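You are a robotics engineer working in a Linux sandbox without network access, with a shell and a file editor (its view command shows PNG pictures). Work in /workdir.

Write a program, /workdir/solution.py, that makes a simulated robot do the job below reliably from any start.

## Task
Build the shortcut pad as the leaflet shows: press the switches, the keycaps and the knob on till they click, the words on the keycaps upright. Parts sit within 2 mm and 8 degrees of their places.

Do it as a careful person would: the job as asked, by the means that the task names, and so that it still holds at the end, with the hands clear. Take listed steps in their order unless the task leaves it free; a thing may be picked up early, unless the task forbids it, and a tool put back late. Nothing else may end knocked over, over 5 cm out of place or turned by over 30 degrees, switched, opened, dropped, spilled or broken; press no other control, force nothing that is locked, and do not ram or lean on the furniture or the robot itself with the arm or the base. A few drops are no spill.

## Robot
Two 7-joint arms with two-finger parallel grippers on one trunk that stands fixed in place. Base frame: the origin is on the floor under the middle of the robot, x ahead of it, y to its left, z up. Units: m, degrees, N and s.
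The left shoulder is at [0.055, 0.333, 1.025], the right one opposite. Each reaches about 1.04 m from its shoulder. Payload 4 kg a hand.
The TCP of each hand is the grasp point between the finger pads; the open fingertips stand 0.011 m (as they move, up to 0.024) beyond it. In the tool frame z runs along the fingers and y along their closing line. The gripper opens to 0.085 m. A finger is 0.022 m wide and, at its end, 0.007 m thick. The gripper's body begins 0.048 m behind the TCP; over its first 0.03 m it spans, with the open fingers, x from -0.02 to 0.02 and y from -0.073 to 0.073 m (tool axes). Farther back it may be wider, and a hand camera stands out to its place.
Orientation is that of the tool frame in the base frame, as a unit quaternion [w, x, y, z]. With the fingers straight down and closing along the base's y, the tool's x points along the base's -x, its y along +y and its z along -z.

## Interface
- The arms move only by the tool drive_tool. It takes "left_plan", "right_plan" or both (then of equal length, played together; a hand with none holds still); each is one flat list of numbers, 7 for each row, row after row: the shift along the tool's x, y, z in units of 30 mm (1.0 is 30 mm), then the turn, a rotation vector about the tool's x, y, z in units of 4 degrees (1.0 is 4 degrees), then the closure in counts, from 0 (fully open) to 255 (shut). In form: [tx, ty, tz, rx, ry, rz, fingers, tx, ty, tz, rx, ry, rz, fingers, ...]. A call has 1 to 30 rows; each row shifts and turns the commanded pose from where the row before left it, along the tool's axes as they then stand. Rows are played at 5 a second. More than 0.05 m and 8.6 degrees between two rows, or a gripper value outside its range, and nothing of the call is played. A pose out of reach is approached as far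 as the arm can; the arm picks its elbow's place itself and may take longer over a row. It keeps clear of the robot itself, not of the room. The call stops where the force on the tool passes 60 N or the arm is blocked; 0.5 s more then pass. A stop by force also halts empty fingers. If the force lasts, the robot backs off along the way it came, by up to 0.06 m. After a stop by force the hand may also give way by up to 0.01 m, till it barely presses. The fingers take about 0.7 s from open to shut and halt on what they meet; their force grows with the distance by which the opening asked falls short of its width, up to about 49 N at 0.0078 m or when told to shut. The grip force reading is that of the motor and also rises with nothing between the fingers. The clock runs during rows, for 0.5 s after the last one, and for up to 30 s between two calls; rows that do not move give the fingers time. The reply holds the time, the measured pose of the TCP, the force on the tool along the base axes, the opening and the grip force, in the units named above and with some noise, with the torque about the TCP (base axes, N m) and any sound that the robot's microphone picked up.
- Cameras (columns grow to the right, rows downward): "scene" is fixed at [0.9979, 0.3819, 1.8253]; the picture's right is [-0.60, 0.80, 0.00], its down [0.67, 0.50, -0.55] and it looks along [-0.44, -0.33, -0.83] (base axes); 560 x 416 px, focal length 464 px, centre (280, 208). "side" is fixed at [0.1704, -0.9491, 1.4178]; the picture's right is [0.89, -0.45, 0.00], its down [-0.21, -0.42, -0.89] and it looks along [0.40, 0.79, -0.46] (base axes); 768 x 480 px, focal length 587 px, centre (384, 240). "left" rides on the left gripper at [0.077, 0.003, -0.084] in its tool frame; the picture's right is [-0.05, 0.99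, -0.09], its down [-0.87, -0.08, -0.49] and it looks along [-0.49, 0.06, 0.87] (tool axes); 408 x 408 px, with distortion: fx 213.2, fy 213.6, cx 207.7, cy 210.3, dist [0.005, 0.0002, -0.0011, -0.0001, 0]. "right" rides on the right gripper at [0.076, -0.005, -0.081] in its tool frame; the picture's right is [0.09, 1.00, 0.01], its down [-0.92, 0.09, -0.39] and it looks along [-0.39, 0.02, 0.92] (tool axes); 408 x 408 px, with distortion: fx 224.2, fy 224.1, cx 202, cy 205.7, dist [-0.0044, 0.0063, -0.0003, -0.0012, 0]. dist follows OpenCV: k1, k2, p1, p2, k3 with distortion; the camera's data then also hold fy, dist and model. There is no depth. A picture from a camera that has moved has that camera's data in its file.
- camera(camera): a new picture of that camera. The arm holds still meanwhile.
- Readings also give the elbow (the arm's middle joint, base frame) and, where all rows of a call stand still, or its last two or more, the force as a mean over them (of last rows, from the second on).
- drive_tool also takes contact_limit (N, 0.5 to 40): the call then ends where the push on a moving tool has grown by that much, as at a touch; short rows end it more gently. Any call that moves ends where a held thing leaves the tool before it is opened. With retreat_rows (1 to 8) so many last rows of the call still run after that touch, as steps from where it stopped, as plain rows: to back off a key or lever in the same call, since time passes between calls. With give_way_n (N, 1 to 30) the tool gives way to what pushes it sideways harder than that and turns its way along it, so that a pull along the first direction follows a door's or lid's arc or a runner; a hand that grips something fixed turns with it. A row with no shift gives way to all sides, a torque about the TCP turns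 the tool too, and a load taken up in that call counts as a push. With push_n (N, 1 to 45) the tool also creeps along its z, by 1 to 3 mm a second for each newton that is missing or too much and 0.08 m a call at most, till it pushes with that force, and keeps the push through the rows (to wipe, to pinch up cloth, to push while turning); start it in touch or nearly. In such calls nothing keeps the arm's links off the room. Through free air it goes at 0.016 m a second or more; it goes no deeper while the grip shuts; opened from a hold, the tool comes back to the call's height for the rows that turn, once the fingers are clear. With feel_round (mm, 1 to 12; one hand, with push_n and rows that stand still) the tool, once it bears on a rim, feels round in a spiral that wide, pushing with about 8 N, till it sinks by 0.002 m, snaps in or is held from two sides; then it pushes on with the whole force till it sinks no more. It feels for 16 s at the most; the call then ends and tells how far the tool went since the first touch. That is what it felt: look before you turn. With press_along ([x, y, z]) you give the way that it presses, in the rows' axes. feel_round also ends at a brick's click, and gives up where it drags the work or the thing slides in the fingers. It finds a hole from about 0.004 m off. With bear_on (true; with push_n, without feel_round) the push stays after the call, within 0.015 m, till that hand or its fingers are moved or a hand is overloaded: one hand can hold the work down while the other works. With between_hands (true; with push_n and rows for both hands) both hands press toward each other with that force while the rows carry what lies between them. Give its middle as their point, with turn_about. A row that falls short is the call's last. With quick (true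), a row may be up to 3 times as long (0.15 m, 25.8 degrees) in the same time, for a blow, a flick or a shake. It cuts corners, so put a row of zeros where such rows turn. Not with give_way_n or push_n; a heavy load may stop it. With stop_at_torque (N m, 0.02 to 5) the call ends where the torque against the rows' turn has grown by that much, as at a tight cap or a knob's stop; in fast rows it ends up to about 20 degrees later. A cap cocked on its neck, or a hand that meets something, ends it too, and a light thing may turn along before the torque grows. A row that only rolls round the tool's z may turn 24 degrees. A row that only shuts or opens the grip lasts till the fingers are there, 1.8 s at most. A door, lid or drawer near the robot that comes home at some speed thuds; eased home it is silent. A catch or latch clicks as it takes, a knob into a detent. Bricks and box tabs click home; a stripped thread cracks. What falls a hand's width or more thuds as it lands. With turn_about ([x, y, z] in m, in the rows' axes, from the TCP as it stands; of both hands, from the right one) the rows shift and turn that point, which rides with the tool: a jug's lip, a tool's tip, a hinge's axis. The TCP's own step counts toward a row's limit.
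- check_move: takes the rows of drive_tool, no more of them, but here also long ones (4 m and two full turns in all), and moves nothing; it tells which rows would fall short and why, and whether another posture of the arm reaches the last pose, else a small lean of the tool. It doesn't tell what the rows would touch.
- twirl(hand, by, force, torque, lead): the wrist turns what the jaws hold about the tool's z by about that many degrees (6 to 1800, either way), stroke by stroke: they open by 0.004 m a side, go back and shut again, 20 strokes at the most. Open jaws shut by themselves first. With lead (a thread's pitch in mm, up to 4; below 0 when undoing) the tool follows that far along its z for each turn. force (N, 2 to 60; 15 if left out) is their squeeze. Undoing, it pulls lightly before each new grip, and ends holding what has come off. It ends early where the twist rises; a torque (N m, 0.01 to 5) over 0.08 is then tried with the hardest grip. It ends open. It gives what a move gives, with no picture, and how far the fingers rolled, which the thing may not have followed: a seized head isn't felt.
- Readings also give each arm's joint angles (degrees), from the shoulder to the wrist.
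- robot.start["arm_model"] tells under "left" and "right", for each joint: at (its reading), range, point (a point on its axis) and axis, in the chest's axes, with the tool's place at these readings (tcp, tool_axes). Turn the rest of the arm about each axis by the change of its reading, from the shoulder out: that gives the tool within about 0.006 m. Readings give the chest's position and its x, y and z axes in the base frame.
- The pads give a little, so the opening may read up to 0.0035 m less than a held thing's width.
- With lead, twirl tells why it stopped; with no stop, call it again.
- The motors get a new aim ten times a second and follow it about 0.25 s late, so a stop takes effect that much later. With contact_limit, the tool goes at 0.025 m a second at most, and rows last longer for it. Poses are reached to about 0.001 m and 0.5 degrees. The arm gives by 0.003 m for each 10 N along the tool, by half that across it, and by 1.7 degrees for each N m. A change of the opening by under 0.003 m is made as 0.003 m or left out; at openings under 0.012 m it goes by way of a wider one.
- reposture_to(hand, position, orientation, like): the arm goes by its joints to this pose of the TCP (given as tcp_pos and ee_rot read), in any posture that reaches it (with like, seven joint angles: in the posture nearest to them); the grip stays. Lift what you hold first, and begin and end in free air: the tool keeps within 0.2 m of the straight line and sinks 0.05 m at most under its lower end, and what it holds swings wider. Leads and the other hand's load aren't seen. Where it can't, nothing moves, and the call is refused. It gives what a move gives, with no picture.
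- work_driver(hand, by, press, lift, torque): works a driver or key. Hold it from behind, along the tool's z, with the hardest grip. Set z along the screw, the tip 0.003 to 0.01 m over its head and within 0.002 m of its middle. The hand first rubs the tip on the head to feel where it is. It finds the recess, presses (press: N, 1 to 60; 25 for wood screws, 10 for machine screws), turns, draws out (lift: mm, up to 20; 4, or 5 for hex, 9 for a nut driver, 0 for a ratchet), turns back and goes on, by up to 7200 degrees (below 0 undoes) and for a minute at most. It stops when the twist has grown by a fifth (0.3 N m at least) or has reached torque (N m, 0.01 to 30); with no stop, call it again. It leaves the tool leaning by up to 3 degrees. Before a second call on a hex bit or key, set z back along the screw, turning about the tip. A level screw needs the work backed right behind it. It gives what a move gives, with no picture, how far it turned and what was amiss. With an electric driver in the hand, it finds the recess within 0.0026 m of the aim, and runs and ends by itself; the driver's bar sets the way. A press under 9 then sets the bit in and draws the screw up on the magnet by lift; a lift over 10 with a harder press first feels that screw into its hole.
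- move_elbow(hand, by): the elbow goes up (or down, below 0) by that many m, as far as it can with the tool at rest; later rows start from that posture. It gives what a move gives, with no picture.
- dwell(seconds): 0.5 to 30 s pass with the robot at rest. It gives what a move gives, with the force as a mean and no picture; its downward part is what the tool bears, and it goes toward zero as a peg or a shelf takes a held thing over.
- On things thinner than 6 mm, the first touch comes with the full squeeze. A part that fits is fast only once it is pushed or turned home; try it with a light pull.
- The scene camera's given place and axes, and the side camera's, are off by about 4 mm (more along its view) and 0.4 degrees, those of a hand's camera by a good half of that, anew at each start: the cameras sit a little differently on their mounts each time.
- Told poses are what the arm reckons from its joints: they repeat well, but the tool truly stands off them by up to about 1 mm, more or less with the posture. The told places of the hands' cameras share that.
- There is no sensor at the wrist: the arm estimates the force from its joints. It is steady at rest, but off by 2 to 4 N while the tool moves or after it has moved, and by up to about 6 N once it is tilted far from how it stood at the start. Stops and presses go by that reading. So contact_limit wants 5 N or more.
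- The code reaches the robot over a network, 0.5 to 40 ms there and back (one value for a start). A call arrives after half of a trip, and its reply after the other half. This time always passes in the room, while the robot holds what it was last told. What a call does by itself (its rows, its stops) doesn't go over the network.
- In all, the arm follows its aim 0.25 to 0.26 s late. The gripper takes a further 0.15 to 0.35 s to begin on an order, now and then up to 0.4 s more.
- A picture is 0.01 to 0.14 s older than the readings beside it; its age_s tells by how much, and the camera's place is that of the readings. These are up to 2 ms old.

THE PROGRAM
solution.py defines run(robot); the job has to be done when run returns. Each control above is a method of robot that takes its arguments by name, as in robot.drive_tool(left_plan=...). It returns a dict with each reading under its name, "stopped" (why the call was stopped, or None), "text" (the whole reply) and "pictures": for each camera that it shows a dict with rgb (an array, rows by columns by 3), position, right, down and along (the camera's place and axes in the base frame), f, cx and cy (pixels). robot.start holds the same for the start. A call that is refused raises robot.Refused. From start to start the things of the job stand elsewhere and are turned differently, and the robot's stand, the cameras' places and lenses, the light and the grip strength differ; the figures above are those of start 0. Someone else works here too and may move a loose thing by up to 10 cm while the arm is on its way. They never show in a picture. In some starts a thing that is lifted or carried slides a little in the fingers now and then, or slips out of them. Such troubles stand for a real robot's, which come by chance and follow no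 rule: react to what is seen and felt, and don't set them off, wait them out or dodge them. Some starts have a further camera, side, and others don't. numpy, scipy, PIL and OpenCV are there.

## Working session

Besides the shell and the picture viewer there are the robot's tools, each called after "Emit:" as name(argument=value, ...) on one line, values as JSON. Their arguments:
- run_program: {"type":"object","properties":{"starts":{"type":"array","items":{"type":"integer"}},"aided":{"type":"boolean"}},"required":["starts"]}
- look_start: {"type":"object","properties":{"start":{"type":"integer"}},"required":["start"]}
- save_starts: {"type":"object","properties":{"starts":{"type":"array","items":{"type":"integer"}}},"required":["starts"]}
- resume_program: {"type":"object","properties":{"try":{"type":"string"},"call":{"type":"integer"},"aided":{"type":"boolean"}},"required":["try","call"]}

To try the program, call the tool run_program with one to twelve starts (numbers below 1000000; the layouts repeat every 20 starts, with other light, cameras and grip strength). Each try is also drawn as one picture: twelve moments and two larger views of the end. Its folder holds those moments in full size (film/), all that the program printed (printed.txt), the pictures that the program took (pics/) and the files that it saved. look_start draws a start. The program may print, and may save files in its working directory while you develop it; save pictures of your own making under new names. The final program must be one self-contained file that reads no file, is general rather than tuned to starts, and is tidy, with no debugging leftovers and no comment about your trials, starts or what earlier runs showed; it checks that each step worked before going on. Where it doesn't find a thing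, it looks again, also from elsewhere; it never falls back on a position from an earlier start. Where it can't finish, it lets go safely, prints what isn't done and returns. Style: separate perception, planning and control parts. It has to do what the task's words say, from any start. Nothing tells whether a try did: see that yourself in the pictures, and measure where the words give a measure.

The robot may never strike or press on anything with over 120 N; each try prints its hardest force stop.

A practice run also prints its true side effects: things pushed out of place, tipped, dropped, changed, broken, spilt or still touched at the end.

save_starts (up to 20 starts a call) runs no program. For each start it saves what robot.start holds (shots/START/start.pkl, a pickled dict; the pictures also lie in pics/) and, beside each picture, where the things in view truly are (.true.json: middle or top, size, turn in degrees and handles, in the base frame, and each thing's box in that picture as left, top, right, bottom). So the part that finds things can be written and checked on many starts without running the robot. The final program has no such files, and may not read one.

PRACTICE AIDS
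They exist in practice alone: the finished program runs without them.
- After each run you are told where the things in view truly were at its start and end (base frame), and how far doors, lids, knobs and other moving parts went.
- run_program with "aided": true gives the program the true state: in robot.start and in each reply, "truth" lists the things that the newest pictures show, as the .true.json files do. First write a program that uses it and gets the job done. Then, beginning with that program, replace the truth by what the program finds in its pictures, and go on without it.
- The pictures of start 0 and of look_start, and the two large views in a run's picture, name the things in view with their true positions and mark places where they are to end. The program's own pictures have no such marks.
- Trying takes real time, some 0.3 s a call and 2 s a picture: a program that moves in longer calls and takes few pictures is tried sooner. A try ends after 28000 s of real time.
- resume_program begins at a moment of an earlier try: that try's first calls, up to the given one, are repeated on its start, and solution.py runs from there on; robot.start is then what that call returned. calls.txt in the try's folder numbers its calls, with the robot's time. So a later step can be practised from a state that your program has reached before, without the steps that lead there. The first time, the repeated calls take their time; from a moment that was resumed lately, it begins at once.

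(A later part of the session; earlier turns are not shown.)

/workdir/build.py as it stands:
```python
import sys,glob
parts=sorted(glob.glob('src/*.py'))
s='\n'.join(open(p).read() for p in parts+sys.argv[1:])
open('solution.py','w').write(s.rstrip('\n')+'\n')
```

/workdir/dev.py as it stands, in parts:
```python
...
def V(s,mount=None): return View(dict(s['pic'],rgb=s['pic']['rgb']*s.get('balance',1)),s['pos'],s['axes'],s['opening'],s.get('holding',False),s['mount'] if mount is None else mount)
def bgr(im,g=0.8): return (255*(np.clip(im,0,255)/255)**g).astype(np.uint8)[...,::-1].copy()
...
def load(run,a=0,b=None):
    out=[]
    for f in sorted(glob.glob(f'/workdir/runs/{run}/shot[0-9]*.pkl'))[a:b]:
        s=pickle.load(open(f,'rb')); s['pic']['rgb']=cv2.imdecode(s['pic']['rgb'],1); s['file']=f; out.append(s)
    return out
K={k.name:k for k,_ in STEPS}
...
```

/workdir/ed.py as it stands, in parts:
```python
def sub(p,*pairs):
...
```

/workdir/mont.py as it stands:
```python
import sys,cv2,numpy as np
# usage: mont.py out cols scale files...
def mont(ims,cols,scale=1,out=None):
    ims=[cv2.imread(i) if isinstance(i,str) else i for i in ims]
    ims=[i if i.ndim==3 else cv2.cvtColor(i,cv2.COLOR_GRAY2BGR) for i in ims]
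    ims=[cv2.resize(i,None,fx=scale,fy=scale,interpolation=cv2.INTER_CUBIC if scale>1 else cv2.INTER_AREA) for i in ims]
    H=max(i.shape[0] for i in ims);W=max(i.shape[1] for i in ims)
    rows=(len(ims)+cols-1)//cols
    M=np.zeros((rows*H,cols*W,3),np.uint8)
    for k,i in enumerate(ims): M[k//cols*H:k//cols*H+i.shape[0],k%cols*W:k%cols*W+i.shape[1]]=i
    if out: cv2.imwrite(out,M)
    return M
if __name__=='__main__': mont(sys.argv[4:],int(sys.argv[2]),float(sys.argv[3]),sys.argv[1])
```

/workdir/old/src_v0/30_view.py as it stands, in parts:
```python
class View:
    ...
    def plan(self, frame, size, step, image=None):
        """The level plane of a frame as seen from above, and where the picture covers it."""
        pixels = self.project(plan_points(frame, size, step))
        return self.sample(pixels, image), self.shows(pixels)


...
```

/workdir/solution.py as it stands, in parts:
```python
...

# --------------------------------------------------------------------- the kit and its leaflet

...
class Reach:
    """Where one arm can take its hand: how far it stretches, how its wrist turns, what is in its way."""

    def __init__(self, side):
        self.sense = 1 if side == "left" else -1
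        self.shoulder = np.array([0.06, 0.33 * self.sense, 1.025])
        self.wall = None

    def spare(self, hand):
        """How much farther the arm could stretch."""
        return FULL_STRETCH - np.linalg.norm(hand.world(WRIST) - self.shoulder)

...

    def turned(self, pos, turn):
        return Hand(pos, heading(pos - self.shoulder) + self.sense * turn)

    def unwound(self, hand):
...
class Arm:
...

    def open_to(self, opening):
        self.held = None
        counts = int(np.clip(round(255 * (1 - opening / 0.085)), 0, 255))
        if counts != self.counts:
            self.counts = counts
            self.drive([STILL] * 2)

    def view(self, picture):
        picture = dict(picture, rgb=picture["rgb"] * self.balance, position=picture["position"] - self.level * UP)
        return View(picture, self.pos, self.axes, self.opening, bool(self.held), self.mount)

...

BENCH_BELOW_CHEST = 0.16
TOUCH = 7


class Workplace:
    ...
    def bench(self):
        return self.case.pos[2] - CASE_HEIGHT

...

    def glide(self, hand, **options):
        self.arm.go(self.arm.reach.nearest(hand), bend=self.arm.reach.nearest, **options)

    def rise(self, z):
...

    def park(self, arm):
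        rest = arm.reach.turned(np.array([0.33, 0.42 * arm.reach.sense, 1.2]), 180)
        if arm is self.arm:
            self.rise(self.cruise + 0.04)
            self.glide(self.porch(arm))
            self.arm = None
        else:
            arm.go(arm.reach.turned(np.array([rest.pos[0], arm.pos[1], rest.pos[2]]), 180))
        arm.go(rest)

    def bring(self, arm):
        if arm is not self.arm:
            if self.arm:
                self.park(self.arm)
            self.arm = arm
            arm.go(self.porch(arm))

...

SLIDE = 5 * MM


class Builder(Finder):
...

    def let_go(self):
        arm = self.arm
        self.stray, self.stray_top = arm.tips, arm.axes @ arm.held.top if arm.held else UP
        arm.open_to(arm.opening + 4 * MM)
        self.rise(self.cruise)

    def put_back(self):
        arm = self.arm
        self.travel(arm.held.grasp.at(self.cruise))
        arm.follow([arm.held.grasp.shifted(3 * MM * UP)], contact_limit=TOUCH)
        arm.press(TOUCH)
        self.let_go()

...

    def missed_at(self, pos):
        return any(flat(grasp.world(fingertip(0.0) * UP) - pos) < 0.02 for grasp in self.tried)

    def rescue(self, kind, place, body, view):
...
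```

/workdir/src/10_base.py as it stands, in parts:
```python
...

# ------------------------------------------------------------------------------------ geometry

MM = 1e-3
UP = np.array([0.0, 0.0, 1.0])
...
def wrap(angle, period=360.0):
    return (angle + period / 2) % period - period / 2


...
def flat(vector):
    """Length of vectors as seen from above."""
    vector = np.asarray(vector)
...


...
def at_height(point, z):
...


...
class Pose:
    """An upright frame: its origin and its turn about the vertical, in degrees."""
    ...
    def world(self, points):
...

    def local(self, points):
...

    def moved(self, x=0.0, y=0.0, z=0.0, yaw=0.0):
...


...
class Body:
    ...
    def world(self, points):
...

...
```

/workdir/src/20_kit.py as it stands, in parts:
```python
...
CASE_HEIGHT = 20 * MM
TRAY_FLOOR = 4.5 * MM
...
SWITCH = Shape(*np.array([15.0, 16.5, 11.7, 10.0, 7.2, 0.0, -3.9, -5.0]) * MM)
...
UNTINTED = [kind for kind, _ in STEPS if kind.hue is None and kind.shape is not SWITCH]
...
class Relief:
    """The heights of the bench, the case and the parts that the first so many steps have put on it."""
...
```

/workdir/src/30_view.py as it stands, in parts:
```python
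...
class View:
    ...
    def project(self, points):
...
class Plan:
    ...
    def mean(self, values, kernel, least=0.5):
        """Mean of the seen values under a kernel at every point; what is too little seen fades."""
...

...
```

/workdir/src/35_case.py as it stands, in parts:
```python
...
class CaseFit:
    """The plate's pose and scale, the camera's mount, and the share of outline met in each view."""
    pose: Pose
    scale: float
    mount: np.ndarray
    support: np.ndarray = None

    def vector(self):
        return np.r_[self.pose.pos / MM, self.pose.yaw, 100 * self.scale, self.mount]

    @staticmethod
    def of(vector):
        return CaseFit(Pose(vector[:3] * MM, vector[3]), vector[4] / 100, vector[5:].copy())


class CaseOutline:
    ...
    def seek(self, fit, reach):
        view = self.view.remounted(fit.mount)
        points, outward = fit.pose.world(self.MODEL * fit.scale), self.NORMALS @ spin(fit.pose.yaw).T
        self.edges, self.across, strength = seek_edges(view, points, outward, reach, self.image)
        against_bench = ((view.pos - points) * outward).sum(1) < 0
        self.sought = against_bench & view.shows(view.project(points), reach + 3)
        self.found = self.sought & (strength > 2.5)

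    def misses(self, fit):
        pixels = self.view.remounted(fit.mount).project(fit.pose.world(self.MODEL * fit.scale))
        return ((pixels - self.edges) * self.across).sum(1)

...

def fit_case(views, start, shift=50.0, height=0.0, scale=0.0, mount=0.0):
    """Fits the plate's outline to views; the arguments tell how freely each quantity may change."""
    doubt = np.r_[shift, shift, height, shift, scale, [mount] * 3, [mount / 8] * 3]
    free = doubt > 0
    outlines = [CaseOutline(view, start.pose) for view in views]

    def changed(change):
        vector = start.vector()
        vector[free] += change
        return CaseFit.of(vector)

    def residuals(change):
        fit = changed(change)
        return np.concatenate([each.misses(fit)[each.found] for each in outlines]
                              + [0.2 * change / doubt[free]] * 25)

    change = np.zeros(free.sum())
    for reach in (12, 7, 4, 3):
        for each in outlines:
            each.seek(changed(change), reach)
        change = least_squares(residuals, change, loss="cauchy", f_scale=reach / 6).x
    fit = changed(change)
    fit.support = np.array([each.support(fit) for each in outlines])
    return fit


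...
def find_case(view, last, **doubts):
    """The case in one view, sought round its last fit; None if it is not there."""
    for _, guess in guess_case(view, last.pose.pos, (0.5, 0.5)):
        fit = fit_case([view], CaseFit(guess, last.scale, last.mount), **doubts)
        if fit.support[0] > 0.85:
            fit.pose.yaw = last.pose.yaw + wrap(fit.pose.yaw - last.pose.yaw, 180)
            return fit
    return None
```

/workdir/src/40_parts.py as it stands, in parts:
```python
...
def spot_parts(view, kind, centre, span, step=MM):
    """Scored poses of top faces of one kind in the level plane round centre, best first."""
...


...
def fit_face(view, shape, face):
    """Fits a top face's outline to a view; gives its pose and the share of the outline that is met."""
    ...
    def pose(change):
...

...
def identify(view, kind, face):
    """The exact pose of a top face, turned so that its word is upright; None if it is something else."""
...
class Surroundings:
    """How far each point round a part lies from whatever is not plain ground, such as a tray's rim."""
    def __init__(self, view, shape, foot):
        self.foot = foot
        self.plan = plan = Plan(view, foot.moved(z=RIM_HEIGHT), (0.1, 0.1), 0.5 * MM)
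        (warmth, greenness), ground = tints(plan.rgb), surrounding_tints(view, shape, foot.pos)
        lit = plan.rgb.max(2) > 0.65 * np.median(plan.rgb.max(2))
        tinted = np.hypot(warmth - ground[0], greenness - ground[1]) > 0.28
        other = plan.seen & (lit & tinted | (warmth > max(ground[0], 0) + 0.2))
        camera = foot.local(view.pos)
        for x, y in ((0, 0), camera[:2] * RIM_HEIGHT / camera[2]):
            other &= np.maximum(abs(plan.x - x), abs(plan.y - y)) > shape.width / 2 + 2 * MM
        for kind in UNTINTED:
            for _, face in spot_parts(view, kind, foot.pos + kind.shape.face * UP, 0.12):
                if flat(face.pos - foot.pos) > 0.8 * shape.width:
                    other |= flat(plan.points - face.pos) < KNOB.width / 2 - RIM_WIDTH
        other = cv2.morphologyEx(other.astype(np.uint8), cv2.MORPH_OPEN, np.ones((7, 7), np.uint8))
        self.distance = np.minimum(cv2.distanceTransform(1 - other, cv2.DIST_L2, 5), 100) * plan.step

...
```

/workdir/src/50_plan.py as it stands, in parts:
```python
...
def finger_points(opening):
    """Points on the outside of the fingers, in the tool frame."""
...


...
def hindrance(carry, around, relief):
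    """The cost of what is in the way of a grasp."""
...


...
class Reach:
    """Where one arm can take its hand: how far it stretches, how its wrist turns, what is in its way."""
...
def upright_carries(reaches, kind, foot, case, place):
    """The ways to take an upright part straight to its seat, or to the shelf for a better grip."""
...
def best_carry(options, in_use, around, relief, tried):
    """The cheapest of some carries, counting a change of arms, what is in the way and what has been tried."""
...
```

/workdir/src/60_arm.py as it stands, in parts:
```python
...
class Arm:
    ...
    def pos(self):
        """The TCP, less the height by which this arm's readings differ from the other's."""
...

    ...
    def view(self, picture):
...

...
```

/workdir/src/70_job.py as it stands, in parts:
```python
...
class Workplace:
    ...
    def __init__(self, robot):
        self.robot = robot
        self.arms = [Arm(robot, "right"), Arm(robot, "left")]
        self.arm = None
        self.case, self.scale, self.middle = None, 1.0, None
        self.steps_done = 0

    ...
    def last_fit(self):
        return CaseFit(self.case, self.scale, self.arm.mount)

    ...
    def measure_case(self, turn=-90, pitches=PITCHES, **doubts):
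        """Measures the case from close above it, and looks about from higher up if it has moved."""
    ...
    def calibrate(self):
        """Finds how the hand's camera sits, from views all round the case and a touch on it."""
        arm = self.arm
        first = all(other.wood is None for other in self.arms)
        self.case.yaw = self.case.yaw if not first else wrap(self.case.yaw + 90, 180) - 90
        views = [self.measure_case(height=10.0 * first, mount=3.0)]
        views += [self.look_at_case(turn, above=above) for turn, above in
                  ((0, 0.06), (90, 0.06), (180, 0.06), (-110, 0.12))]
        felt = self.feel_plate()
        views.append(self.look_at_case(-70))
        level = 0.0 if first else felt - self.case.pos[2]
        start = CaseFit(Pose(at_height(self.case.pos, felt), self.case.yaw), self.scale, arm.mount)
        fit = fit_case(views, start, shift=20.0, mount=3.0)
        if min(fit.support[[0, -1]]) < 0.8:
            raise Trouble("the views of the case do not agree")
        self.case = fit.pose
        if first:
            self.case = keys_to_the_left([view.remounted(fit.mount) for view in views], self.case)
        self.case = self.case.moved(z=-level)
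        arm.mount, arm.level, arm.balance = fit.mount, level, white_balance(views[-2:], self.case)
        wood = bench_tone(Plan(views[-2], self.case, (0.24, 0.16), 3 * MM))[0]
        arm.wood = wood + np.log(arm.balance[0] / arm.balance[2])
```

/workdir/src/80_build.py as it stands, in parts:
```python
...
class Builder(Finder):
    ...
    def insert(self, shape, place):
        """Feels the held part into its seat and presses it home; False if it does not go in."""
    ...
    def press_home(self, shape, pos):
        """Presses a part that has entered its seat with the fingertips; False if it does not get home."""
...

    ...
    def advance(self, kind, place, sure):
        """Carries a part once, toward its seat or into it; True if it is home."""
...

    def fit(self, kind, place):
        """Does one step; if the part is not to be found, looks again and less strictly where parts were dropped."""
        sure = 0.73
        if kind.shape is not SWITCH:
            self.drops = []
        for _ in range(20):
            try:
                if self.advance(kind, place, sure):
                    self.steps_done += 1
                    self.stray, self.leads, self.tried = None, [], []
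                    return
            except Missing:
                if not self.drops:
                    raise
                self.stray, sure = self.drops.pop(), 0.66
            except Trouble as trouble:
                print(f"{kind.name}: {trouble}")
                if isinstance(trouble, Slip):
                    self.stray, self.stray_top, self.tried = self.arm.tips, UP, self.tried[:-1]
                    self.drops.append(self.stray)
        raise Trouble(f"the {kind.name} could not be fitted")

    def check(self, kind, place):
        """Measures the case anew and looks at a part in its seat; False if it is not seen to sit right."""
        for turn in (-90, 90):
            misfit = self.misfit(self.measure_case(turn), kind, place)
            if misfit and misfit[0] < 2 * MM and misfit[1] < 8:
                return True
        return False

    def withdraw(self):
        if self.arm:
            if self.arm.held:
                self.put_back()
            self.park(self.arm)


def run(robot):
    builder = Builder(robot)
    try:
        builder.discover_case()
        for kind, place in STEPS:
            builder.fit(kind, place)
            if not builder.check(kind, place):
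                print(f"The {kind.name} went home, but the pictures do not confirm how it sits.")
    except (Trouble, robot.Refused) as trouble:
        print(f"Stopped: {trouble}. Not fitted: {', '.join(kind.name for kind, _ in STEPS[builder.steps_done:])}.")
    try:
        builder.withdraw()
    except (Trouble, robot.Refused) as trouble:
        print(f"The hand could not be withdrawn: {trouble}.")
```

```bash
cd /workdir && cat t_r.py; ls runs | tail -15; awk '/STEP white/,/STEP red/' runs/024_start19/printed.txt | cut -c1-170 | head -60; echo ------; awk '/STEP white/,/STEP red/' runs/024_start45/printed.txt | cut -c1-170 | head -30; cat dev.py; df -h /workdir | tail -1
```

```text
from dev import *
ims=[]; R=[Reach('right'),Reach('left')]
for a in sys.argv[1:]:
    run,n,p=a.split(':'); n=int(n); run=run.replace('_','_start')
    S=load(run,n-4,n+1); vs=[V(s) for s in S]; c=Pose(*S[0]['case']); k=K[S[0]['kind']]; rel=Relief(c,S[0]['done']); t=time.time()
    sc,body=find_bodies(vs,k,c.world(np.array([*eval(p),0])*MM),0.04,rel)[0]; t1=time.time()
    h=body.world(body_points(k.shape))[:,2]
    foot=Pose(at_height(body.pos,h.min()),heading(min(body.axes.T,key=lambda a:abs(a[2]))))
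    ar=Surroundings(vs[0],k.shape,foot)
    cy=best_carry(righting_carries(R,k.shape,body,rel),R[S[0]['side']=='left'],ar,rel,[])
    print(a,'%.2f tilt %d'%(sc,body.tilt),'LR'[cy.reach.sense<0],cy.grasp.pitch,'>',round(cy.pitch),'turn',cy.turn,'cost %.1f+%.1f'%(cy.cost,hindrance(cy,ar,rel)),'open %.0f lee %.1f'%(cy.opening/MM,cy.leeway/MM),'t %.1f %.1f'%(t1-t,time.time()-t1))
    im=bgr(ar.plan.rgb,0.6); im[ar.distance==0]=im[ar.distance==0]*0.5+np.array([100,0,100])
    P=cy.grasp.world(finger_points(cy.opening))
    for q in foot.local(P[P[:,2]<foot.pos[2]+12*MM]): cv2.circle(im,tuple((q[:2]/ar.plan.step+100).astype(int).tolist()),1,(0,255,255),-1)
    w=ar.way_out(rel)@spin(foot.yaw); cv2.arrowedLine(im,(100,100),tuple((100+30*w[:2]).astype(int).tolist()),(0,0,255))
    ims.append(im[::-1])
while len(ims)%5: ims.append(ims[0]*0)
cv2.imwrite('/tmp/z.png',np.vstack([np.hstack(ims[i:i+5]) for i in range(0,len(ims),5)]))
022_start51
022_start52
023_start0
024_start12
024_start14
024_start16
024_start19
024_start22
024_start23
024_start31
024_start35
024_start37
024_start38
024_start45
024_start8
STEP white keycap #53 t406
   plan L pitch 0 turn 270 seat floor 4.5 cost 0.2+8.0
     >> t424 stopped in row 2 (left hand): contact
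   grip 0.0 of 22.1 high 7.9/6.8
  TROUBLE #53 t428 the fingers got no good grip
white keycap: the fingers got no good grip
   EXAM #59 0.96 [-312, -144, -9] 0 0.96 [-312, -144, -9] 0
   plan L pitch 12 turn 225 SHELF floor 5.5 cost 1.8+8.0
   DRAW [0.5 0.9]
     press 7  [-250.6, -121.1, -5.1]
   EXAM #65 0.97 [-305, -132, -9] 10 0.97 [-305, -132, -9] 0
   plan L pitch 0 turn 270 seat floor 4.5 cost 0.2+8.0
     >> t489 stopped in row 2 (left hand): contact
   grip 0.0 of 22.1 high 7.9/6.8
     >> t491 stopped in row 2 (left hand): the held thing left the tool
  TROUBLE #66 t492 the fingers got no good grip
white keycap: the fingers got no good grip
   EXAM #72 0.97 [-305, -131, -9] 0 0.96 [-305, -132, -10] 0
   plan L pitch 12 turn 225 SHELF floor 5.6 cost 1.8+8.0
   DRAW [0.5 0.9]
     press 7  [-244.3, -109.9, -5.1]
   EXAM #78 0.96 [-299, -119, -9] 0 0.95 [-299, -119, -9] 0
   plan L pitch 0 turn 270 seat floor 4.5 cost 0.2+8.0
     >> t554 stopped in row 2 (left hand): contact
   grip 0.0 of 22.1 high 8.0/6.8
     >> t557 stopped in row 2 (left hand): the held thing left the tool
  TROUBLE #79 t557 the fingers got no good grip
white keycap: the fingers got no good grip
   EXAM #85 0.95 [-299, -119, -9] 0 0.95 [-299, -119, -9] 0
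   plan L pitch 24 turn 225 SHELF floor 5.1 cost 3.4+0.6
     held [-2.2 31.1] 0.0208
     press 7  [116.3, 51.0, 1.2]
   EXAM #91 0.88 [57, 33, 7] 0 0.62 [-17, -19, 17] 58
   plan L pitch 8 turn 180 seat floor 20.0 cost 0.4+0.0
     held [-1.4 28.1] 0.0199
     press 7  [-0.0, 0.1, 8.8]
     press 20  [-0.4, 0.3, 7.9] heard: snap
STEP red keycap #95 t645
------
STEP white keycap #55 t412
   plan L pitch 8 turn 180 seat floor 4.5 cost 0.7+1.7
     >> t425 stopped in row 1 (left hand): contact
   grip 0.0 of 22.1 high 14.8/6.8
  TROUBLE #55 t429 the fingers got no good grip
white keycap: the fingers got no good grip
   EXAM #61 0.88 [-265, 37, -10] 0 0.62 [-321, 51, -10] 66
   plan L pitch 12 turn 225 SHELF floor 4.4 cost 1.8+0.0
     held [-1.4 30.6] 0.0201
     press 7  [115.3, 49.7, 0.6]
   EXAM #67 0.84 [56, 31, 7] 5 0.69 [-55, -17, 21] 94
   plan L pitch 8 turn 90 seat floor 20.0 cost 0.5+0.0
     held [-1.2 27.5] 0.0201
     press 7  [0.1, -0.1, 8.3]
     press 20  [0.1, -0.1, 8.2]
     press 32  [-0.2, -0.1, 7.2] heard: snap
STEP red keycap #71 t515
import glob,pickle,sys,json,time
exec(compile('\n'.join(open(p).read() for p in sorted(glob.glob('/workdir/src/*.py'))),'/workdir/solution.py','exec'))
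from mont import mont
def V(s,mount=None): return View(dict(s['pic'],rgb=s['pic']['rgb']*s.get('balance',1)),s['pos'],s['axes'],s['opening'],s.get('holding',False),s['mount'] if mount is None else mount)
def bgr(im,g=0.8): return (255*(np.clip(im,0,255)/255)**g).astype(np.uint8)[...,::-1].copy()
def startviews(i):
    s=pickle.load(open(f'/workdir/shots/{i}/start.pkl','rb')); out={}; T={}
    for c,p in s['pictures'].items():
        hand=None
        if c in('left','right'):
            w,x,y,z=s[c+'_ee_rot']; hand=(np.array(s[c+'_tcp_pos']),Rotation.from_quat([x,y,z,w]).as_matrix(),s[c+'_opening'],False)
        if hand: out[c]=View(p,*hand,np.zeros(6))
        for t in json.load(open(f'/workdir/shots/{i}/pics/000_{c}.true.json'))['things']:
            if 'centre' in t: T[(t['name'],tuple(t['centre']))]=t
    return out,list(T.values())
def masked(v):
    im=bgr(v.rgb,0.6); im[(v.room>0)&(v.room<1.2)]=(0,255,255); return im
def load(run,a=0,b=None):
    out=[]
    for f in sorted(glob.glob(f'/workdir/runs/{run}/shot[0-9]*.pkl'))[a:b]:
        s=pickle.load(open(f,'rb')); s['pic']['rgb']=cv2.imdecode(s['pic']['rgb'],1); s['file']=f; out.append(s)
    return out
K={k.name:k for k,_ in STEPS}
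np.set_printoptions(precision=3,suppress=True,linewidth=200,legacy='1.25')
/dev/vda        252G  5.2G   76G   7% /
```

```bash
cd /workdir && cat > t_u.py <<'EOF'
from dev import *
# offline: Surroundings for upright grasp; run_start:shot
ims=[]; R=[Reach('right'),Reach('left')]
for a in sys.argv[1:]:
    run,n=a.split(':'); n=int(n); run=run.replace('_','_start')
    s=load(run,n,n+1)[0]; v=V(s); c=Pose(*s['case']); k=K[s['kind']]; rel=Relief(c,s['done'])
    fl=c.pos[2]-CASE_HEIGHT+TRAY_FLOOR
    sp=spot_parts(v,k,at_height(v.pos,fl+k.shape.face),0.15,0.5*MM)
    face=next(f for f in (identify(v,k,f) for _,f in sp) if f); foot=face.moved(z=-k.shape.face)
    ar=Surroundings(v,k.shape,foot)
    cy=best_carry(upright_carries(R,k,foot,c,s['place']),R[s['side']=='left'],ar,rel,[])
    print(a,s['tag'],cy.grasp.pitch,'turn',cy.turn,'cost %.1f+%.1f'%(cy.cost,hindrance(cy,ar,rel)))
    im=bgr(ar.plan.rgb,0.6); raw=im.copy(); im[ar.distance==0]=im[ar.distance==0]*0.5+np.array([100,0,100])
    P=cy.grasp.world(finger_points(cy.opening))
    for q in foot.local(P[P[:,2]<foot.pos[2]+12*MM]): cv2.circle(im,tuple((q[:2]/ar.plan.step+100).astype(int).tolist()),1,(0,255,255),-1)
    ims.append(np.hstack([cv2.resize(x[::-1],(408,408)) for x in (raw,im)]+[bgr(v.rgb)]))
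cv2.imwrite('/tmp/z.png',np.vstack(ims))
EOF
python3 t_u.py 024_19:53 024_45:55
```

```text
024_19:53 inspect 0 turn 270.0 cost 0.2+8.0
024_45:55 inspect 8 turn 180.0 cost 0.7+1.7
```

View /tmp/z.png

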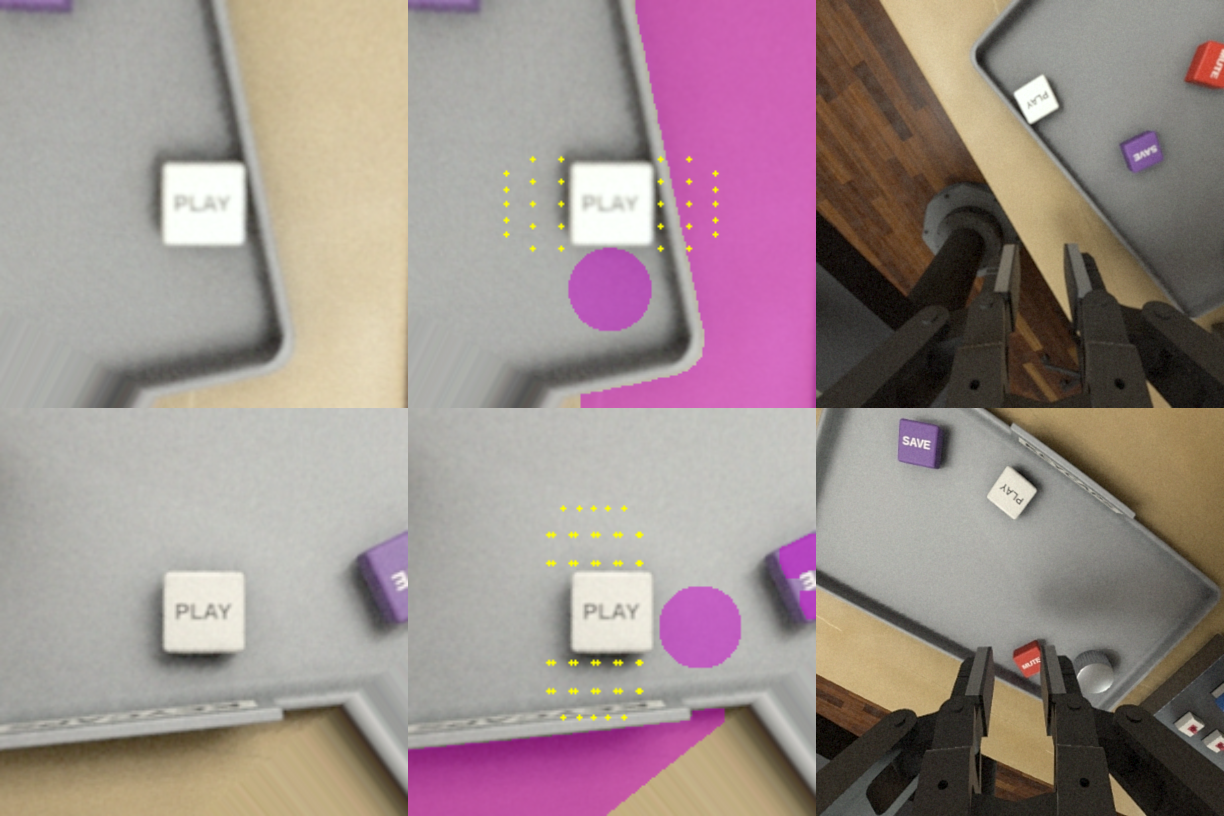

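```bash
cd /workdir && cat > t_v.py <<'EOF'
from dev import *
rows=[]
for run in sorted(glob.glob('/workdir/runs/024_*')):
    run=run.split('/')[-1]
    for n,s in enumerate(load(run)):
        if s['tag']!='inspect' or 'kind' not in s or not s['truth']: continue
        k=K[s['kind']]
        if k.shape is SWITCH and n%3: continue
        v=V(s); c=Pose(*s['case']); fl=c.pos[2]-CASE_HEIGHT+TRAY_FLOOR
        sp=spot_parts(v,k,at_height(v.pos,fl+k.shape.face),0.1,MM)
        face=next((f for f in (identify(v,k,f) for _,f in sp) if f),None)
        if not face: continue
        foot=face.moved(z=-k.shape.face)
        for kind in UNTINTED:
            for sc,f in spot_parts(v,kind,foot.pos+kind.shape.face*UP,0.12):
                d=flat(f.pos-foot.pos)
                if d>0.8*k.shape.width:
                    T=[t for t in s['truth'] if 'centre' in t and flat(np.array(t['centre'])-f.pos)<7*MM and 'tray' not in t['name']]
                    rows.append((run[9:],n,k.name[:5],kind.name[:4],round(d/MM),round(float(sc),2),round(float(fit_face(v,kind.shape,f)[1]),2),bool(identify(v,kind,f)),T[0]['name'][:12] if T else '-'))
pickle.dump(rows,open('/tmp/rows.pkl','wb'))
for r in sorted(rows,key=lambda r:(r[-1],r[3],r[5]))[:70]: print(*r)
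EOF
python3 t_v.py
```

```text
31 45 blue  knob 47 0.35 0.46 False -
19 47 green knob 54 0.36 0.47 False -
19 92 white knob 61 0.36 0.48 False -
45 55 white knob 22 0.36 0.44 False -
45 71 red k knob 27 0.36 0.43 False -
38 47 blue  knob 24 0.37 0.48 False -
19 47 green knob 22 0.4 0.46 False -
23 73 white knob 73 0.4 0.25 False -
16 54 switc knob 50 0.41 0.52 False -
8 78 purpl knob 23 0.43 0.51 False -
35 57 white whit 45 0.36 0.0 False -
19 92 white whit 58 0.38 0.69 False -
19 92 white whit 59 0.38 0.82 False -
45 68 white whit 44 0.39 0.0 False -
8 57 yello whit 57 0.42 0.0 False -
16 54 switc whit 47 0.43 0.0 False -
23 51 green whit 48 0.48 0.63 False -
35 48 blue  knob 35 0.38 0.51 False green keycap
45 18 switc knob 44 0.35 0.38 False key switch
14 12 switc knob 40 0.37 0.16 False key switch
16 24 switc knob 46 0.38 0.41 False key switch
37 18 switc knob 63 0.42 0.27 False key switch
16 18 switc knob 46 0.43 0.12 False key switch
16 30 switc knob 46 0.44 0.32 False key switch
14 15 switc whit 50 0.36 0.73 False key switch
12 12 switc whit 53 0.37 0.0 False key switch
14 12 switc whit 33 0.37 0.0 False key switch
19 12 switc whit 46 0.37 0.0 False key switch
31 12 switc whit 38 0.39 0.0 False key switch
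31 15 switc whit 59 0.39 0.76 False key switch
37 30 switc whit 46 0.4 0.78 False key switch
8 15 switc whit 33 0.41 0.0 False key switch
14 12 switc whit 41 0.43 0.87 False key switch
14 12 switc whit 56 0.43 0.0 False key switch
19 15 switc whit 43 0.43 0.0 False key switch
45 18 switc whit 57 0.43 0.0 False key switch
16 57 switc whit 48 0.44 0.0 False key switch
8 12 switc whit 45 0.44 0.0 False key switch
12 12 switc whit 37 0.45 0.0 False key switch
22 18 switc whit 50 0.45 0.78 False key switch
31 18 switc whit 50 0.45 0.0 False key switch
8 15 switc whit 49 0.45 0.0 False key switch
31 12 switc whit 62 0.46 0.73 False key switch
12 24 switc whit 56 0.47 0.0 False key switch
31 15 switc whit 43 0.47 0.67 False key switch
31 18 switc whit 32 0.47 0.0 False key switch
37 21 switc whit 44 0.47 0.76 False key switch
8 18 switc whit 47 0.47 0.0 False key switch
12 15 switc whit 42 0.48 0.0 False key switch
16 18 switc whit 48 0.48 0.0 False key switch
31 15 switc whit 64 0.49 0.0 False key switch
37 21 switc whit 65 0.49 0.83 False key switch
45 18 switc whit 45 0.49 0.0 False key switch
31 12 switc whit 38 0.5 0.0 False key switch
37 18 switc whit 43 0.5 0.89 False key switch
8 15 switc whit 57 0.51 0.91 False key switch
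16 27 switc whit 49 0.52 0.0 False key switch
8 18 switc whit 53 0.52 0.0 False key switch
45 18 switc whit 39 0.54 0.0 False key switch
22 18 switc whit 47 0.56 0.0 False key switch
16 18 switc whit 47 0.57 0.0 False key switch
16 24 switc whit 47 0.57 0.89 False key switch
16 54 switc whit 46 0.57 0.0 False key switch
16 30 switc whit 48 0.59 0.0 False key switch
37 18 switc whit 68 0.6 0.9 False key switch
45 18 switc whit 46 0.64 0.93 False key switch
31 45 blue  whit 56 0.4 1.0 False purple keyca
8 57 yello knob 61 0.39 0.84 True volume knob
38 62 purpl knob 58 0.41 0.55 False volume knob
35 57 white knob 51 0.42 0.82 True volume knob
```

```bash
cd /workdir && python3 -c "
import pickle
rows=pickle.load(open('/tmp/rows.pkl','rb'))
for name in ('volume','white'):
    print(name,[(r[3][0],r[5],r[6],int(r[7])) for r in rows if r[-1].startswith(name)])"
```

```text
volume [('w', 0.42, 0.0, 0), ('k', 0.52, 0.94, 1), ('w', 0.43, 0.0, 0), ('k', 0.47, 0.87, 1), ('w', 0.42, 0.0, 0), ('k', 0.74, 0.89, 1), ('k', 0.49, 0.97, 1), ('k', 0.56, 0.98, 1), ('k', 0.42, 0.82, 1), ('k', 0.41, 0.55, 0), ('k', 0.53, 0.8, 1), ('k', 0.39, 0.84, 1), ('w', 0.35, 0.7, 0), ('k', 0.59, 0.86, 1)]
white [('w', 0.93, 1.0, 1), ('k', 0.45, 0.49, 0), ('w', 0.95, 1.0, 1), ('k', 0.66, 0.6, 0), ('w', 0.94, 1.0, 1), ('k', 0.55, 0.49, 0), ('w', 0.57, 1.0, 1), ('k', 0.53, 0.44, 0), ('w', 0.5, 0.62, 0), ('k', 0.49, 0.34, 0), ('w', 0.97, 1.0, 1), ('k', 0.59, 0.44, 0), ('w', 0.5, 1.0, 1), ('k', 0.35, 0.29, 0), ('w', 0.67, 1.0, 1), ('k', 0.48, 0.49, 0), ('w', 0.91, 1.0, 1), ('k', 0.43, 0.4, 0)]
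```

Emit:
save_starts(starts=[700001,700022,700043,700064,700085,700106,700127,700148])

```text
shots/700001: start.pkl, pics/000_scene.true.json, pics/000_right.true.json, pics/000_left.true.json, pics/000_side.true.json
shots/700022: start.pkl, pics/000_scene.true.json, pics/000_right.true.json, pics/000_left.true.json, pics/000_side.true.json
shots/700043: start.pkl, pics/000_scene.true.json, pics/000_right.true.json, pics/000_left.true.json, pics/000_side.true.json
shots/700064: start.pkl, 
shots/700085: start.pkl, pics/000_scene.true.json, pics/000_right.true.json, pics/000_left.true.json, pics/000_side.true.json
shots/700106: start.pkl, pics/000_scene.true.json, pics/000_right.true.json, pics/000_left.true.json, pics/000_side.true.json
shots/700127: start.pkl, pics/000_scene.true.json, pics/000_right.true.json, pics/000_left.true.json, pics/000_side.true.json
shots/700148: start.pkl, pics/000_scene.true.json, pics/000_right.true.json, pics/000_left.true.json, pics/000_side.true.json
```

```bash
cd /workdir && python3 -c "
import json,glob,collections
S=collections.defaultdict(collections.Counter)
for d in glob.glob('shots/*'):
    seen=set()
    for f in glob.glob(d+'/pics/*.true.json'):
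        for t in json.load(open(f))['things']:
            if 'size' in t: seen.add((t['name'],tuple(t['size'])))
    for n,s in seen: S[n][s]+=1
print(len(glob.glob('shots/*')))
for n,c in S.items(): print(n,len(c),c.most_common(3))
" | cut -c1-200
```

```text
28
switch tray 16 [((0.181, 0.127, 0.032), 2), ((0.175, 0.132, 0.028), 2), ((0.186, 0.139, 0.031), 1)]
purple keycap 1 [((0.02, 0.02, 0.011), 27)]
volume knob 1 [((0.027, 0.027, 0.017), 27)]
white keycap 1 [((0.02, 0.02, 0.011), 27)]
key switch 1 [((0.017, 0.017, 0.017), 27)]
blue keycap 1 [((0.02, 0.02, 0.011), 27)]
yellow keycap 1 [((0.02, 0.02, 0.011), 27)]
keycap tray 17 [((0.224, 0.135, 0.029), 2), ((0.251, 0.137, 0.028), 2), ((0.234, 0.129, 0.03), 2)]
green keycap 1 [((0.02, 0.02, 0.011), 27)]
shortcut pad case 1 [((0.176, 0.094, 0.032), 27)]
red keycap 1 [((0.02, 0.02, 0.011), 27)]
shortcut pad leaflet 3 [((0.439, 0.201, 0.277), 1), ((0.399, 0.183, 0.252), 1), ((0.438, 0.201, 0.277), 1)]
rechargeable battery 1 [((0.014, 0.014, 0.049), 4)]
sleeved wire on its holder 1 [((0.08, 0.03, 0.02), 3)]
```

```bash
cd /workdir && ls -la shots/700064 shots/700064/* | head -20; python3 -c "
import pickle
s=pickle.load(open('shots/700064/start.pkl','rb')); print(list(s.keys())); print({k:(v['rgb'].shape,v['rgb'].mean()) for k,v in s['pictures'].items()}); print(s['text'][-600:])
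s=pickle.load(open('shots/700043/start.pkl','rb')); print(list(s['pictures']));print(s['text'][-300:])
"
```

```text
-rw-r--r-- 1 agent agent 2808802 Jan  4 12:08 shots/700064/start.pkl

shots/700064:
total 2756
drwxr-xr-x  3 agent agent    4096 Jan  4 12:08 .
drwxr-xr-x 30 agent agent    4096 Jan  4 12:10 ..
drwxr-xr-x  2 agent agent    4096 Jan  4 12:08 pics
-rw-r--r--  1 agent agent 2808802 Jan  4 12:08 start.pkl

shots/700064/pics:
total 1600
drwxr-xr-x 2 agent agent   4096 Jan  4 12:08 .
drwxr-xr-x 3 agent agent   4096 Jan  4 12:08 ..
-rw-r--r-- 1 agent agent    276 Jan  1  1970 000_left.json
-rw-r--r-- 1 agent agent 250069 Jan  1  1970 000_left.png
-rw-r--r-- 1 agent agent    275 Jan  1  1970 000_right.json
-rw-r--r-- 1 agent agent 235244 Jan  1  1970 000_right.png
-rw-r--r-- 1 agent agent    198 Jan  1  1970 000_scene.json
-rw-r--r-- 1 agent agent 422015 Jan  1  1970 000_scene.png
-rw-r--r-- 1 agent agent    197 Jan  1  1970 000_side.json
['stopped', 'text', 'time', 'left_tcp_pos', 'left_ee_rot', 'left_ft_force', 'left_torque', 'left_opening', 'left_grasp_force', 'left_joint angles', 'left_elbow', 'right_tcp_pos', 'right_ee_rot', 'right_ft_force', 'right_torque', 'right_opening', 'right_grasp_force', 'right_joint angles', 'right_elbow', 'chest position', 'chest axes', 'pictures', 'arm_model']
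{'scene': ((416, 560, 3), np.float64(101.07251888736263)), 'right': ((408, 408, 3), np.float64(93.48966943803666)), 'left': ((408, 408, 3), np.float64(90.10825163398692)), 'side': ((480, 768, 3), np.float64(101.47144368489583))}
, 0.0]
left_ft_force: [0.0, 0.0, 0.0]
left_torque: [0.0, 0.0, 0.0]
left_opening: 0.0851
left_grasp_force: 0.1
left_joint angles: [6.3, 19.1, -30.8, 79.4, 9.6, 84.1, 143.4]
left_elbow: [0.1941, 0.322, 1.4239]
right_tcp_pos: [0.3474, -0.1449, 1.1827]
right_ee_rot: [0.0, 0.0, 1.0, 0.001]
right_ft_force: [0.0, 0.0, 0.0]
right_torque: [0.0, 0.0, 0.0]
right_opening: 0.0851
right_grasp_force: 0.0
right_joint angles: [32.1, 4.2, -0.5, 77.1, 0.0, 98.7, 147.4]
right_elbow: [0.0891, -0.3181, 1.4441]
chest position: [0.0, -0.0, 1.0247]
chest axes: [[1.0, 0.0002, 0.0], [-0.0002, 1.0, 0.0], [0.0, 0.0, 1.0]]
['scene', 'right', 'left', 'side']
0.0, 0.0, 0.0]
right_opening: 0.0852
right_grasp_force: 0.1
right_joint angles: [112.3, -31.3, 59.8, 86.6, 28.2, 108.0, 132.7]
right_elbow: [0.1492, -0.525, 1.387]
chest position: [0.0, -0.0, 1.0249]
chest axes: [[1.0, -0.0003, 0.0], [0.0003, 1.0, 0.0], [0.0, 0.0, 1.0]]
head pan, tilt: [-11.7, 47.1]
```

```bash
cd /workdir && cat ed.py && cat > /tmp/e1.py <<'EOF'
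import sys; sys.path.insert(0,'/workdir')
from ed import sub
sub('40',("if flat(face.pos - foot.pos) > 0.8 * shape.width:","if flat(face.pos - foot.pos) > 0.8 * shape.width and identify(view, kind, face):"))
sub('35',
('''"""The plate's pose and scale, the camera's mount, and the share of outline met in each view."""
    pose: Pose
    scale: float
''','''"""The plate's pose, the camera's mount, and the share of the outline that is met in each view."""
    pose: Pose
'''),
("self.pose.yaw, 100 * self.scale, self.mount]","self.pose.yaw, self.mount]"),
("vector[3]), vector[4] / 100, vector[5:].copy())","vector[3]), vector[4:].copy())"),
("points, outward = fit.pose.world(self.MODEL * fit.scale),","points, outward = fit.pose.world(self.MODEL),"),
("project(fit.pose.world(self.MODEL * fit.scale))","project(fit.pose.world(self.MODEL))"),
("height=0.0, scale=0.0, mount=0.0","height=0.0, mount=0.0"),
("height, shift, scale, [mount]","height, shift, [mount]"),
("CaseFit(guess, last.scale, last.mount)","CaseFit(guess, last.mount)"))
sub('70',
("self.case, self.scale, self.middle = None, 1.0, None","self.case, self.middle = None, None"),
("CaseFit(self.case, self.scale, self.arm.mount)","CaseFit(self.case, self.arm.mount)"),
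("self.case.yaw), self.scale, arm.mount)","self.case.yaw), arm.mount)"),
("        self.case.yaw = self.case.yaw if not first else wrap(self.case.yaw + 90, 180) - 90\n","        if first:\n            self.case.yaw = wrap(self.case.yaw + 90, 180) - 90\n"))
sub('80',
("if self.advance(kind, place, sure):","if self.advance(kind, place, sure) and self.confirm(kind, place):"),
(("    def check(self, kind, place):","    def withdraw(self):"),""),
("    def fit(self, kind, place):",'''    def confirm(self, kind, place):
        """Measures the case anew, and checks by sight or else by touch that a part sits in its seat."""
        for turn in (-90, 90):
            misfit = self.misfit(self.measure_case(turn), kind, place)
            if misfit and misfit[0] < 2 * MM and misfit[1] < 8:
                return True
        if misfit and misfit[1] >= 8:
            print(f"Not done: the {kind.name} sits turned by {misfit[1]:.0f} degrees.")
        self.stray = self.case.world([*place, 0])
        return self.press_home(kind.shape, self.stray)

    def fit(self, kind, place):'''),
('''            if not builder.check(kind, place):
                print(f"The {kind.name} went home, but the pictures do not confirm how it sits.")
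''','''        print("The shortcut pad is built.")
'''))
EOF
python3 /tmp/e1.py; tail -62 src/80_build.py; grep -n scale src/*.py
```

```text
def sub(p,*pairs):
    import glob
    p=p if '.' in p else glob.glob('/workdir/src/%s*'%p)[0]
    s=open(p).read()
    for a,b in pairs:
        if isinstance(a,tuple): i=s.index(a[0]); a=s[i:s.index(a[1],i)] if a[1] else s[i:]
        assert s.count(a)==1,(p,a,s.count(a)); s=s.replace(a,b)
    open(p,'w').write(s)
                return self.rescue(kind, place, body, view)
        foot, view = found or self.find_part(kind, thorough=not self.drops)
        options = upright_carries([arm.reach for arm in self.arms], kind, foot, self.case, place)
        if self.hold_by(options, Surroundings(view, shape, foot), foot.pos + shape.height * UP):
            if self.arm.held.to_seat:
                return self.insert(shape, place)
            self.shelve()
        return False

    def confirm(self, kind, place):
        """Measures the case anew, and checks by sight or else by touch that a part sits in its seat."""
        for turn in (-90, 90):
            misfit = self.misfit(self.measure_case(turn), kind, place)
            if misfit and misfit[0] < 2 * MM and misfit[1] < 8:
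                return True
        if misfit and misfit[1] >= 8:
            print(f"Not done: the {kind.name} sits turned by {misfit[1]:.0f} degrees.")
        self.stray = self.case.world([*place, 0])
        return self.press_home(kind.shape, self.stray)

    def fit(self, kind, place):
        """Does one step; if the part is not to be found, looks again and less strictly where parts were dropped."""
        sure = 0.73
        if kind.shape is not SWITCH:
            self.drops = []
        for _ in range(20):
            try:
                if self.advance(kind, place, sure) and self.confirm(kind, place):
                    self.steps_done += 1
                    self.stray, self.leads, self.tried = None, [], []
                    return
            except Missing:
                if not self.drops:
                    raise
                self.stray, sure = self.drops.pop(), 0.66
            except Trouble as trouble:
                print(f"{kind.name}: {trouble}")
                if isinstance(trouble, Slip):
                    self.stray, self.stray_top, self.tried = self.arm.tips, UP, self.tried[:-1]
                    self.drops.append(self.stray)
        raise Trouble(f"the {kind.name} could not be fitted")

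    def withdraw(self):
        if self.arm:
            if self.arm.held:
                self.put_back()
            self.park(self.arm)


def run(robot):
    builder = Builder(robot)
    try:
        builder.discover_case()
        for kind, place in STEPS:
            builder.fit(kind, place)
        print("The shortcut pad is built.")
    except (Trouble, robot.Refused) as trouble:
        print(f"Stopped: {trouble}. Not fitted: {', '.join(kind.name for kind, _ in STEPS[builder.steps_done:])}.")
    try:
        builder.withdraw()
    except (Trouble, robot.Refused) as trouble:
        print(f"The hand could not be withdrawn: {trouble}.")
src/35_case.py:93:        change = least_squares(residuals, change, loss="cauchy", f_scale=reach / 6).x
src/40_parts.py:90:                               loss="cauchy", f_scale=reach / 5).x
```

```bash
cd /workdir && cat > /tmp/e2.py <<'EOF'
import sys; sys.path.insert(0,'/workdir')
from ed import sub
sub('80',
('''        print("The shortcut pad is built.")
    except (Trouble, robot.Refused) as trouble:
''','''        print("All the parts are pressed on.")
    except Exception as trouble:
'''),
("def run(robot):\n",'def run(robot):\n    """Builds the pad; whatever stops it, the hand sets its part down and withdraws."""\n'),
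("    def let_go(self):\n",'    def let_go(self):\n        """Opens the fingers and rises, and notes where the part was left."""\n'),
("    def put_back(self):\n",'    def put_back(self):\n        """Sets the held part down where it was taken."""\n'),
("    def missed_at(self, pos):\n",'    def missed_at(self, pos):\n        """Whether this step has already tried a grasp there."""\n'),
("    def withdraw(self):\n",'    def withdraw(self):\n        """Leaves the hand empty and clear of the bench."""\n'),
("SLIDE = 5 * MM\n","# How far a part may slide up between the pads as it is pressed.\nSLIDE = 5 * MM\n"))
sub('70',
("BENCH_BELOW_CHEST = 0.16\nTOUCH = 7\n","# A rough height at which the case is first sought, and the force of a light touch in N.\nBENCH_BELOW_CHEST = 0.16\nTOUCH = 7\n"),
("    def park(self, arm):\n",'    def park(self, arm):\n        """Takes an arm aside."""\n'),
("    def bring(self, arm):\n",'    def bring(self, arm):\n        """Takes an arm to the bench, once the other has left it."""\n'),
("    def glide(self, hand, **options):\n",'    def glide(self, hand, **options):\n        """A move that keeps within reach and off the wall."""\n'))
sub('50',
("    def turned(self, pos, turn):\n",'    def turned(self, pos, turn):\n        """The upright hand at pos that has the wrist turned so."""\n'),
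('"""Where one arm can take its hand: how far it stretches, how its wrist turns, what is in its way."""',
 '"""Where one arm can take its hand: how far it stretches, how its wrist turns, what is in its way.\n\n    The wall is the near edge of the leaflet\'s stand, once that has been seen."""'))
sub('60',
("    def open_to(self, opening):\n",'    def open_to(self, opening):\n        """Opens or shuts the fingers."""\n'),
("    def view(self, picture):\n",'    def view(self, picture):\n        """A picture taken at the present pose, with this camera\'s calibration applied."""\n'))
import re
def head(t): return '# '+'-'*(96-len(t))+' '+t+'\n\n'
H={'20':'the kit and its leaflet','30':'perception: pictures','35':'perception: the case','40':'perception: upright parts','45':'perception: tumbled parts','50':'planning: reach, grasps and carries','60':'control: one arm','70':'control: moving about the bench','75':'control: looking for parts','80':'control: assembly'}
import glob
for k,t in H.items():
    p=glob.glob('/workdir/src/%s*'%k)[0]; s=open(p).read().strip('\n')
    s=re.sub(r'^# -{20,} .*\n\n','',s)
    h=head(t)+('\n' if s.startswith(('def ','class ','@')) else '')
    open(p,'w').write(h+s+'\n')
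p='/workdir/src/10_base.py'; s=open(p).read(); s=re.sub(r'# -{20,} .*\n\n',head('geometry'),s); open(p,'w').write(s.strip('\n')+'\n')
EOF
python3 /tmp/e2.py; sed -i "s/s='\\\\n'.join/s='\\\\n\\\\n'.join/" build.py; cat build.py; python3 build.py; awk 'length>120' solution.py | cut -c1-150; python3 -m pyflakes solution.py 2>&1 | head; python3 -m pycodestyle --max-line-length=120 solution.py 2>&1 | head -5; wc solution.py
python3 - <<'EOF'
import ast,re
s=open('/workdir/solution.py').read(); t=ast.parse(s)
names=[n.name for n in ast.walk(t) if isinstance(n,(ast.FunctionDef,ast.ClassDef))]+[x.id for n in t.body if isinstance(n,ast.Assign) for tt in n.targets for x in ast.walk(tt) if isinstance(x,ast.Name)]
print([n for n in names if len(re.findall(r'\b'+n+r'\b',s))<2])
for f in ast.walk(t):
    if isinstance(f,ast.FunctionDef):
        st={x.id for x in ast.walk(f) if isinstance(x,ast.Name) and isinstance(x.ctx,ast.Store)}|{a.arg for a in f.args.args}
        ld={x.id for x in ast.walk(f) if isinstance(x,ast.Name) and isinstance(x.ctx,ast.Load)}
        if st-ld-{'_','self'}: print(f.name,st-ld)
EOF
```

```text
import sys,glob
parts=sorted(glob.glob('src/*.py'))
s='\n\n'.join(open(p).read() for p in parts+sys.argv[1:])
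open('solution.py','w').write(s.rstrip('\n')+'\n')
python3.13: No module named pyflakes
python3.13: No module named pycodestyle
 1771 10299 83218 solution.py
[]
```

```bash
cd /workdir && python3 build.py dbg.py drop.py && python3 t_u.py 024_19:53 024_45:55 && cat lg.py dl.py
```

```text
024_19:53 inspect 0 turn 0.0 cost 1.2+0.0
024_45:55 inspect 0 turn 90.0 cost 0.3+0.0
import sys,re,glob
# compact log: only steps that were not plain, or all with -a
for d in sorted(glob.glob('/workdir/runs/'+sys.argv[1])):
    t=[l.strip() for l in open(d+'/printed.txt') if l.strip()]; steps=[[]]
    for l in t:
        if l.startswith(('STEP','END')): steps.append([])
        steps[-1].append(l)
    plain=[]; odd=[]
    for s in steps:
        j=' '.join(s)
        if not s: continue
        pl=[l.split() for l in s if l.startswith('plan')]
        if s[0].startswith('STEP'): plain.append(''.join(p[1]+(p[3] if p[3]!='0' else '')+('>' if 'SHELF' in p else '') for p in pl)+'f'*len(re.findall(r' F\d',j)))
        if s[0].startswith('END'): plain.append(s[0])
        elif re.search('TROUBLE|leant|nothing|Trace|!!|reach|thud|ALERT',j) or j.count('press 7')-j.count('SHELF')-j.count('] [')>1: odd.append(s)
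    print('==',d[-12:],' '.join(plain)[:300])
    n=int(sys.argv[2]) if len(sys.argv)>2 else 14
    for s in odd if n else []:
        s=[re.sub(r'stopped in row \d+ \(\w+ hand\): |the (left|right) went: \[.*?\]|heard: |pitch |press ','',l)[:130] for l in s if not re.match(r'[a-z ]+: ',l)]
        print('  ',' ; '.join(s[:n]).replace(', ',','),'...' if len(s)>n else '')
import sys,re,glob
# compact log of steps with a DROP / slip
n=int(sys.argv[2]) if len(sys.argv)>2 else 700
for d in sorted(glob.glob('/workdir/runs/'+sys.argv[1])):
    t=[l.strip() for l in open(d+'/printed.txt') if l.strip()]; steps=[[]]
    for l in t:
        if l.startswith(('STEP','END')): steps.append([])
        steps[-1].append(l)
    print('==',d[-11:],steps[-1][0])
    for s in steps:
        if not re.search('DROP|slip|Trace|Stopped',' '.join(s)): continue
        o=[]
        for l in s:
            if re.match(r'press|held|fit_case|[a-z ]+: |wall|TROUBLE.*dropped',l): continue
            l=re.sub(r'stopped in row \d+ \(\w+ hand\): |pitch |turn |cost | opening 0.0$|plan |EXAM | t\d+|TROUBLE #\d+|the fingers got |>> ','',l).replace(', ',',').replace('SHELF','>').replace('floor ','f')
            o.append(l[:70])
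        j='; '.join(o); print('  ',j[:n],'...'*(len(j)>n))
```

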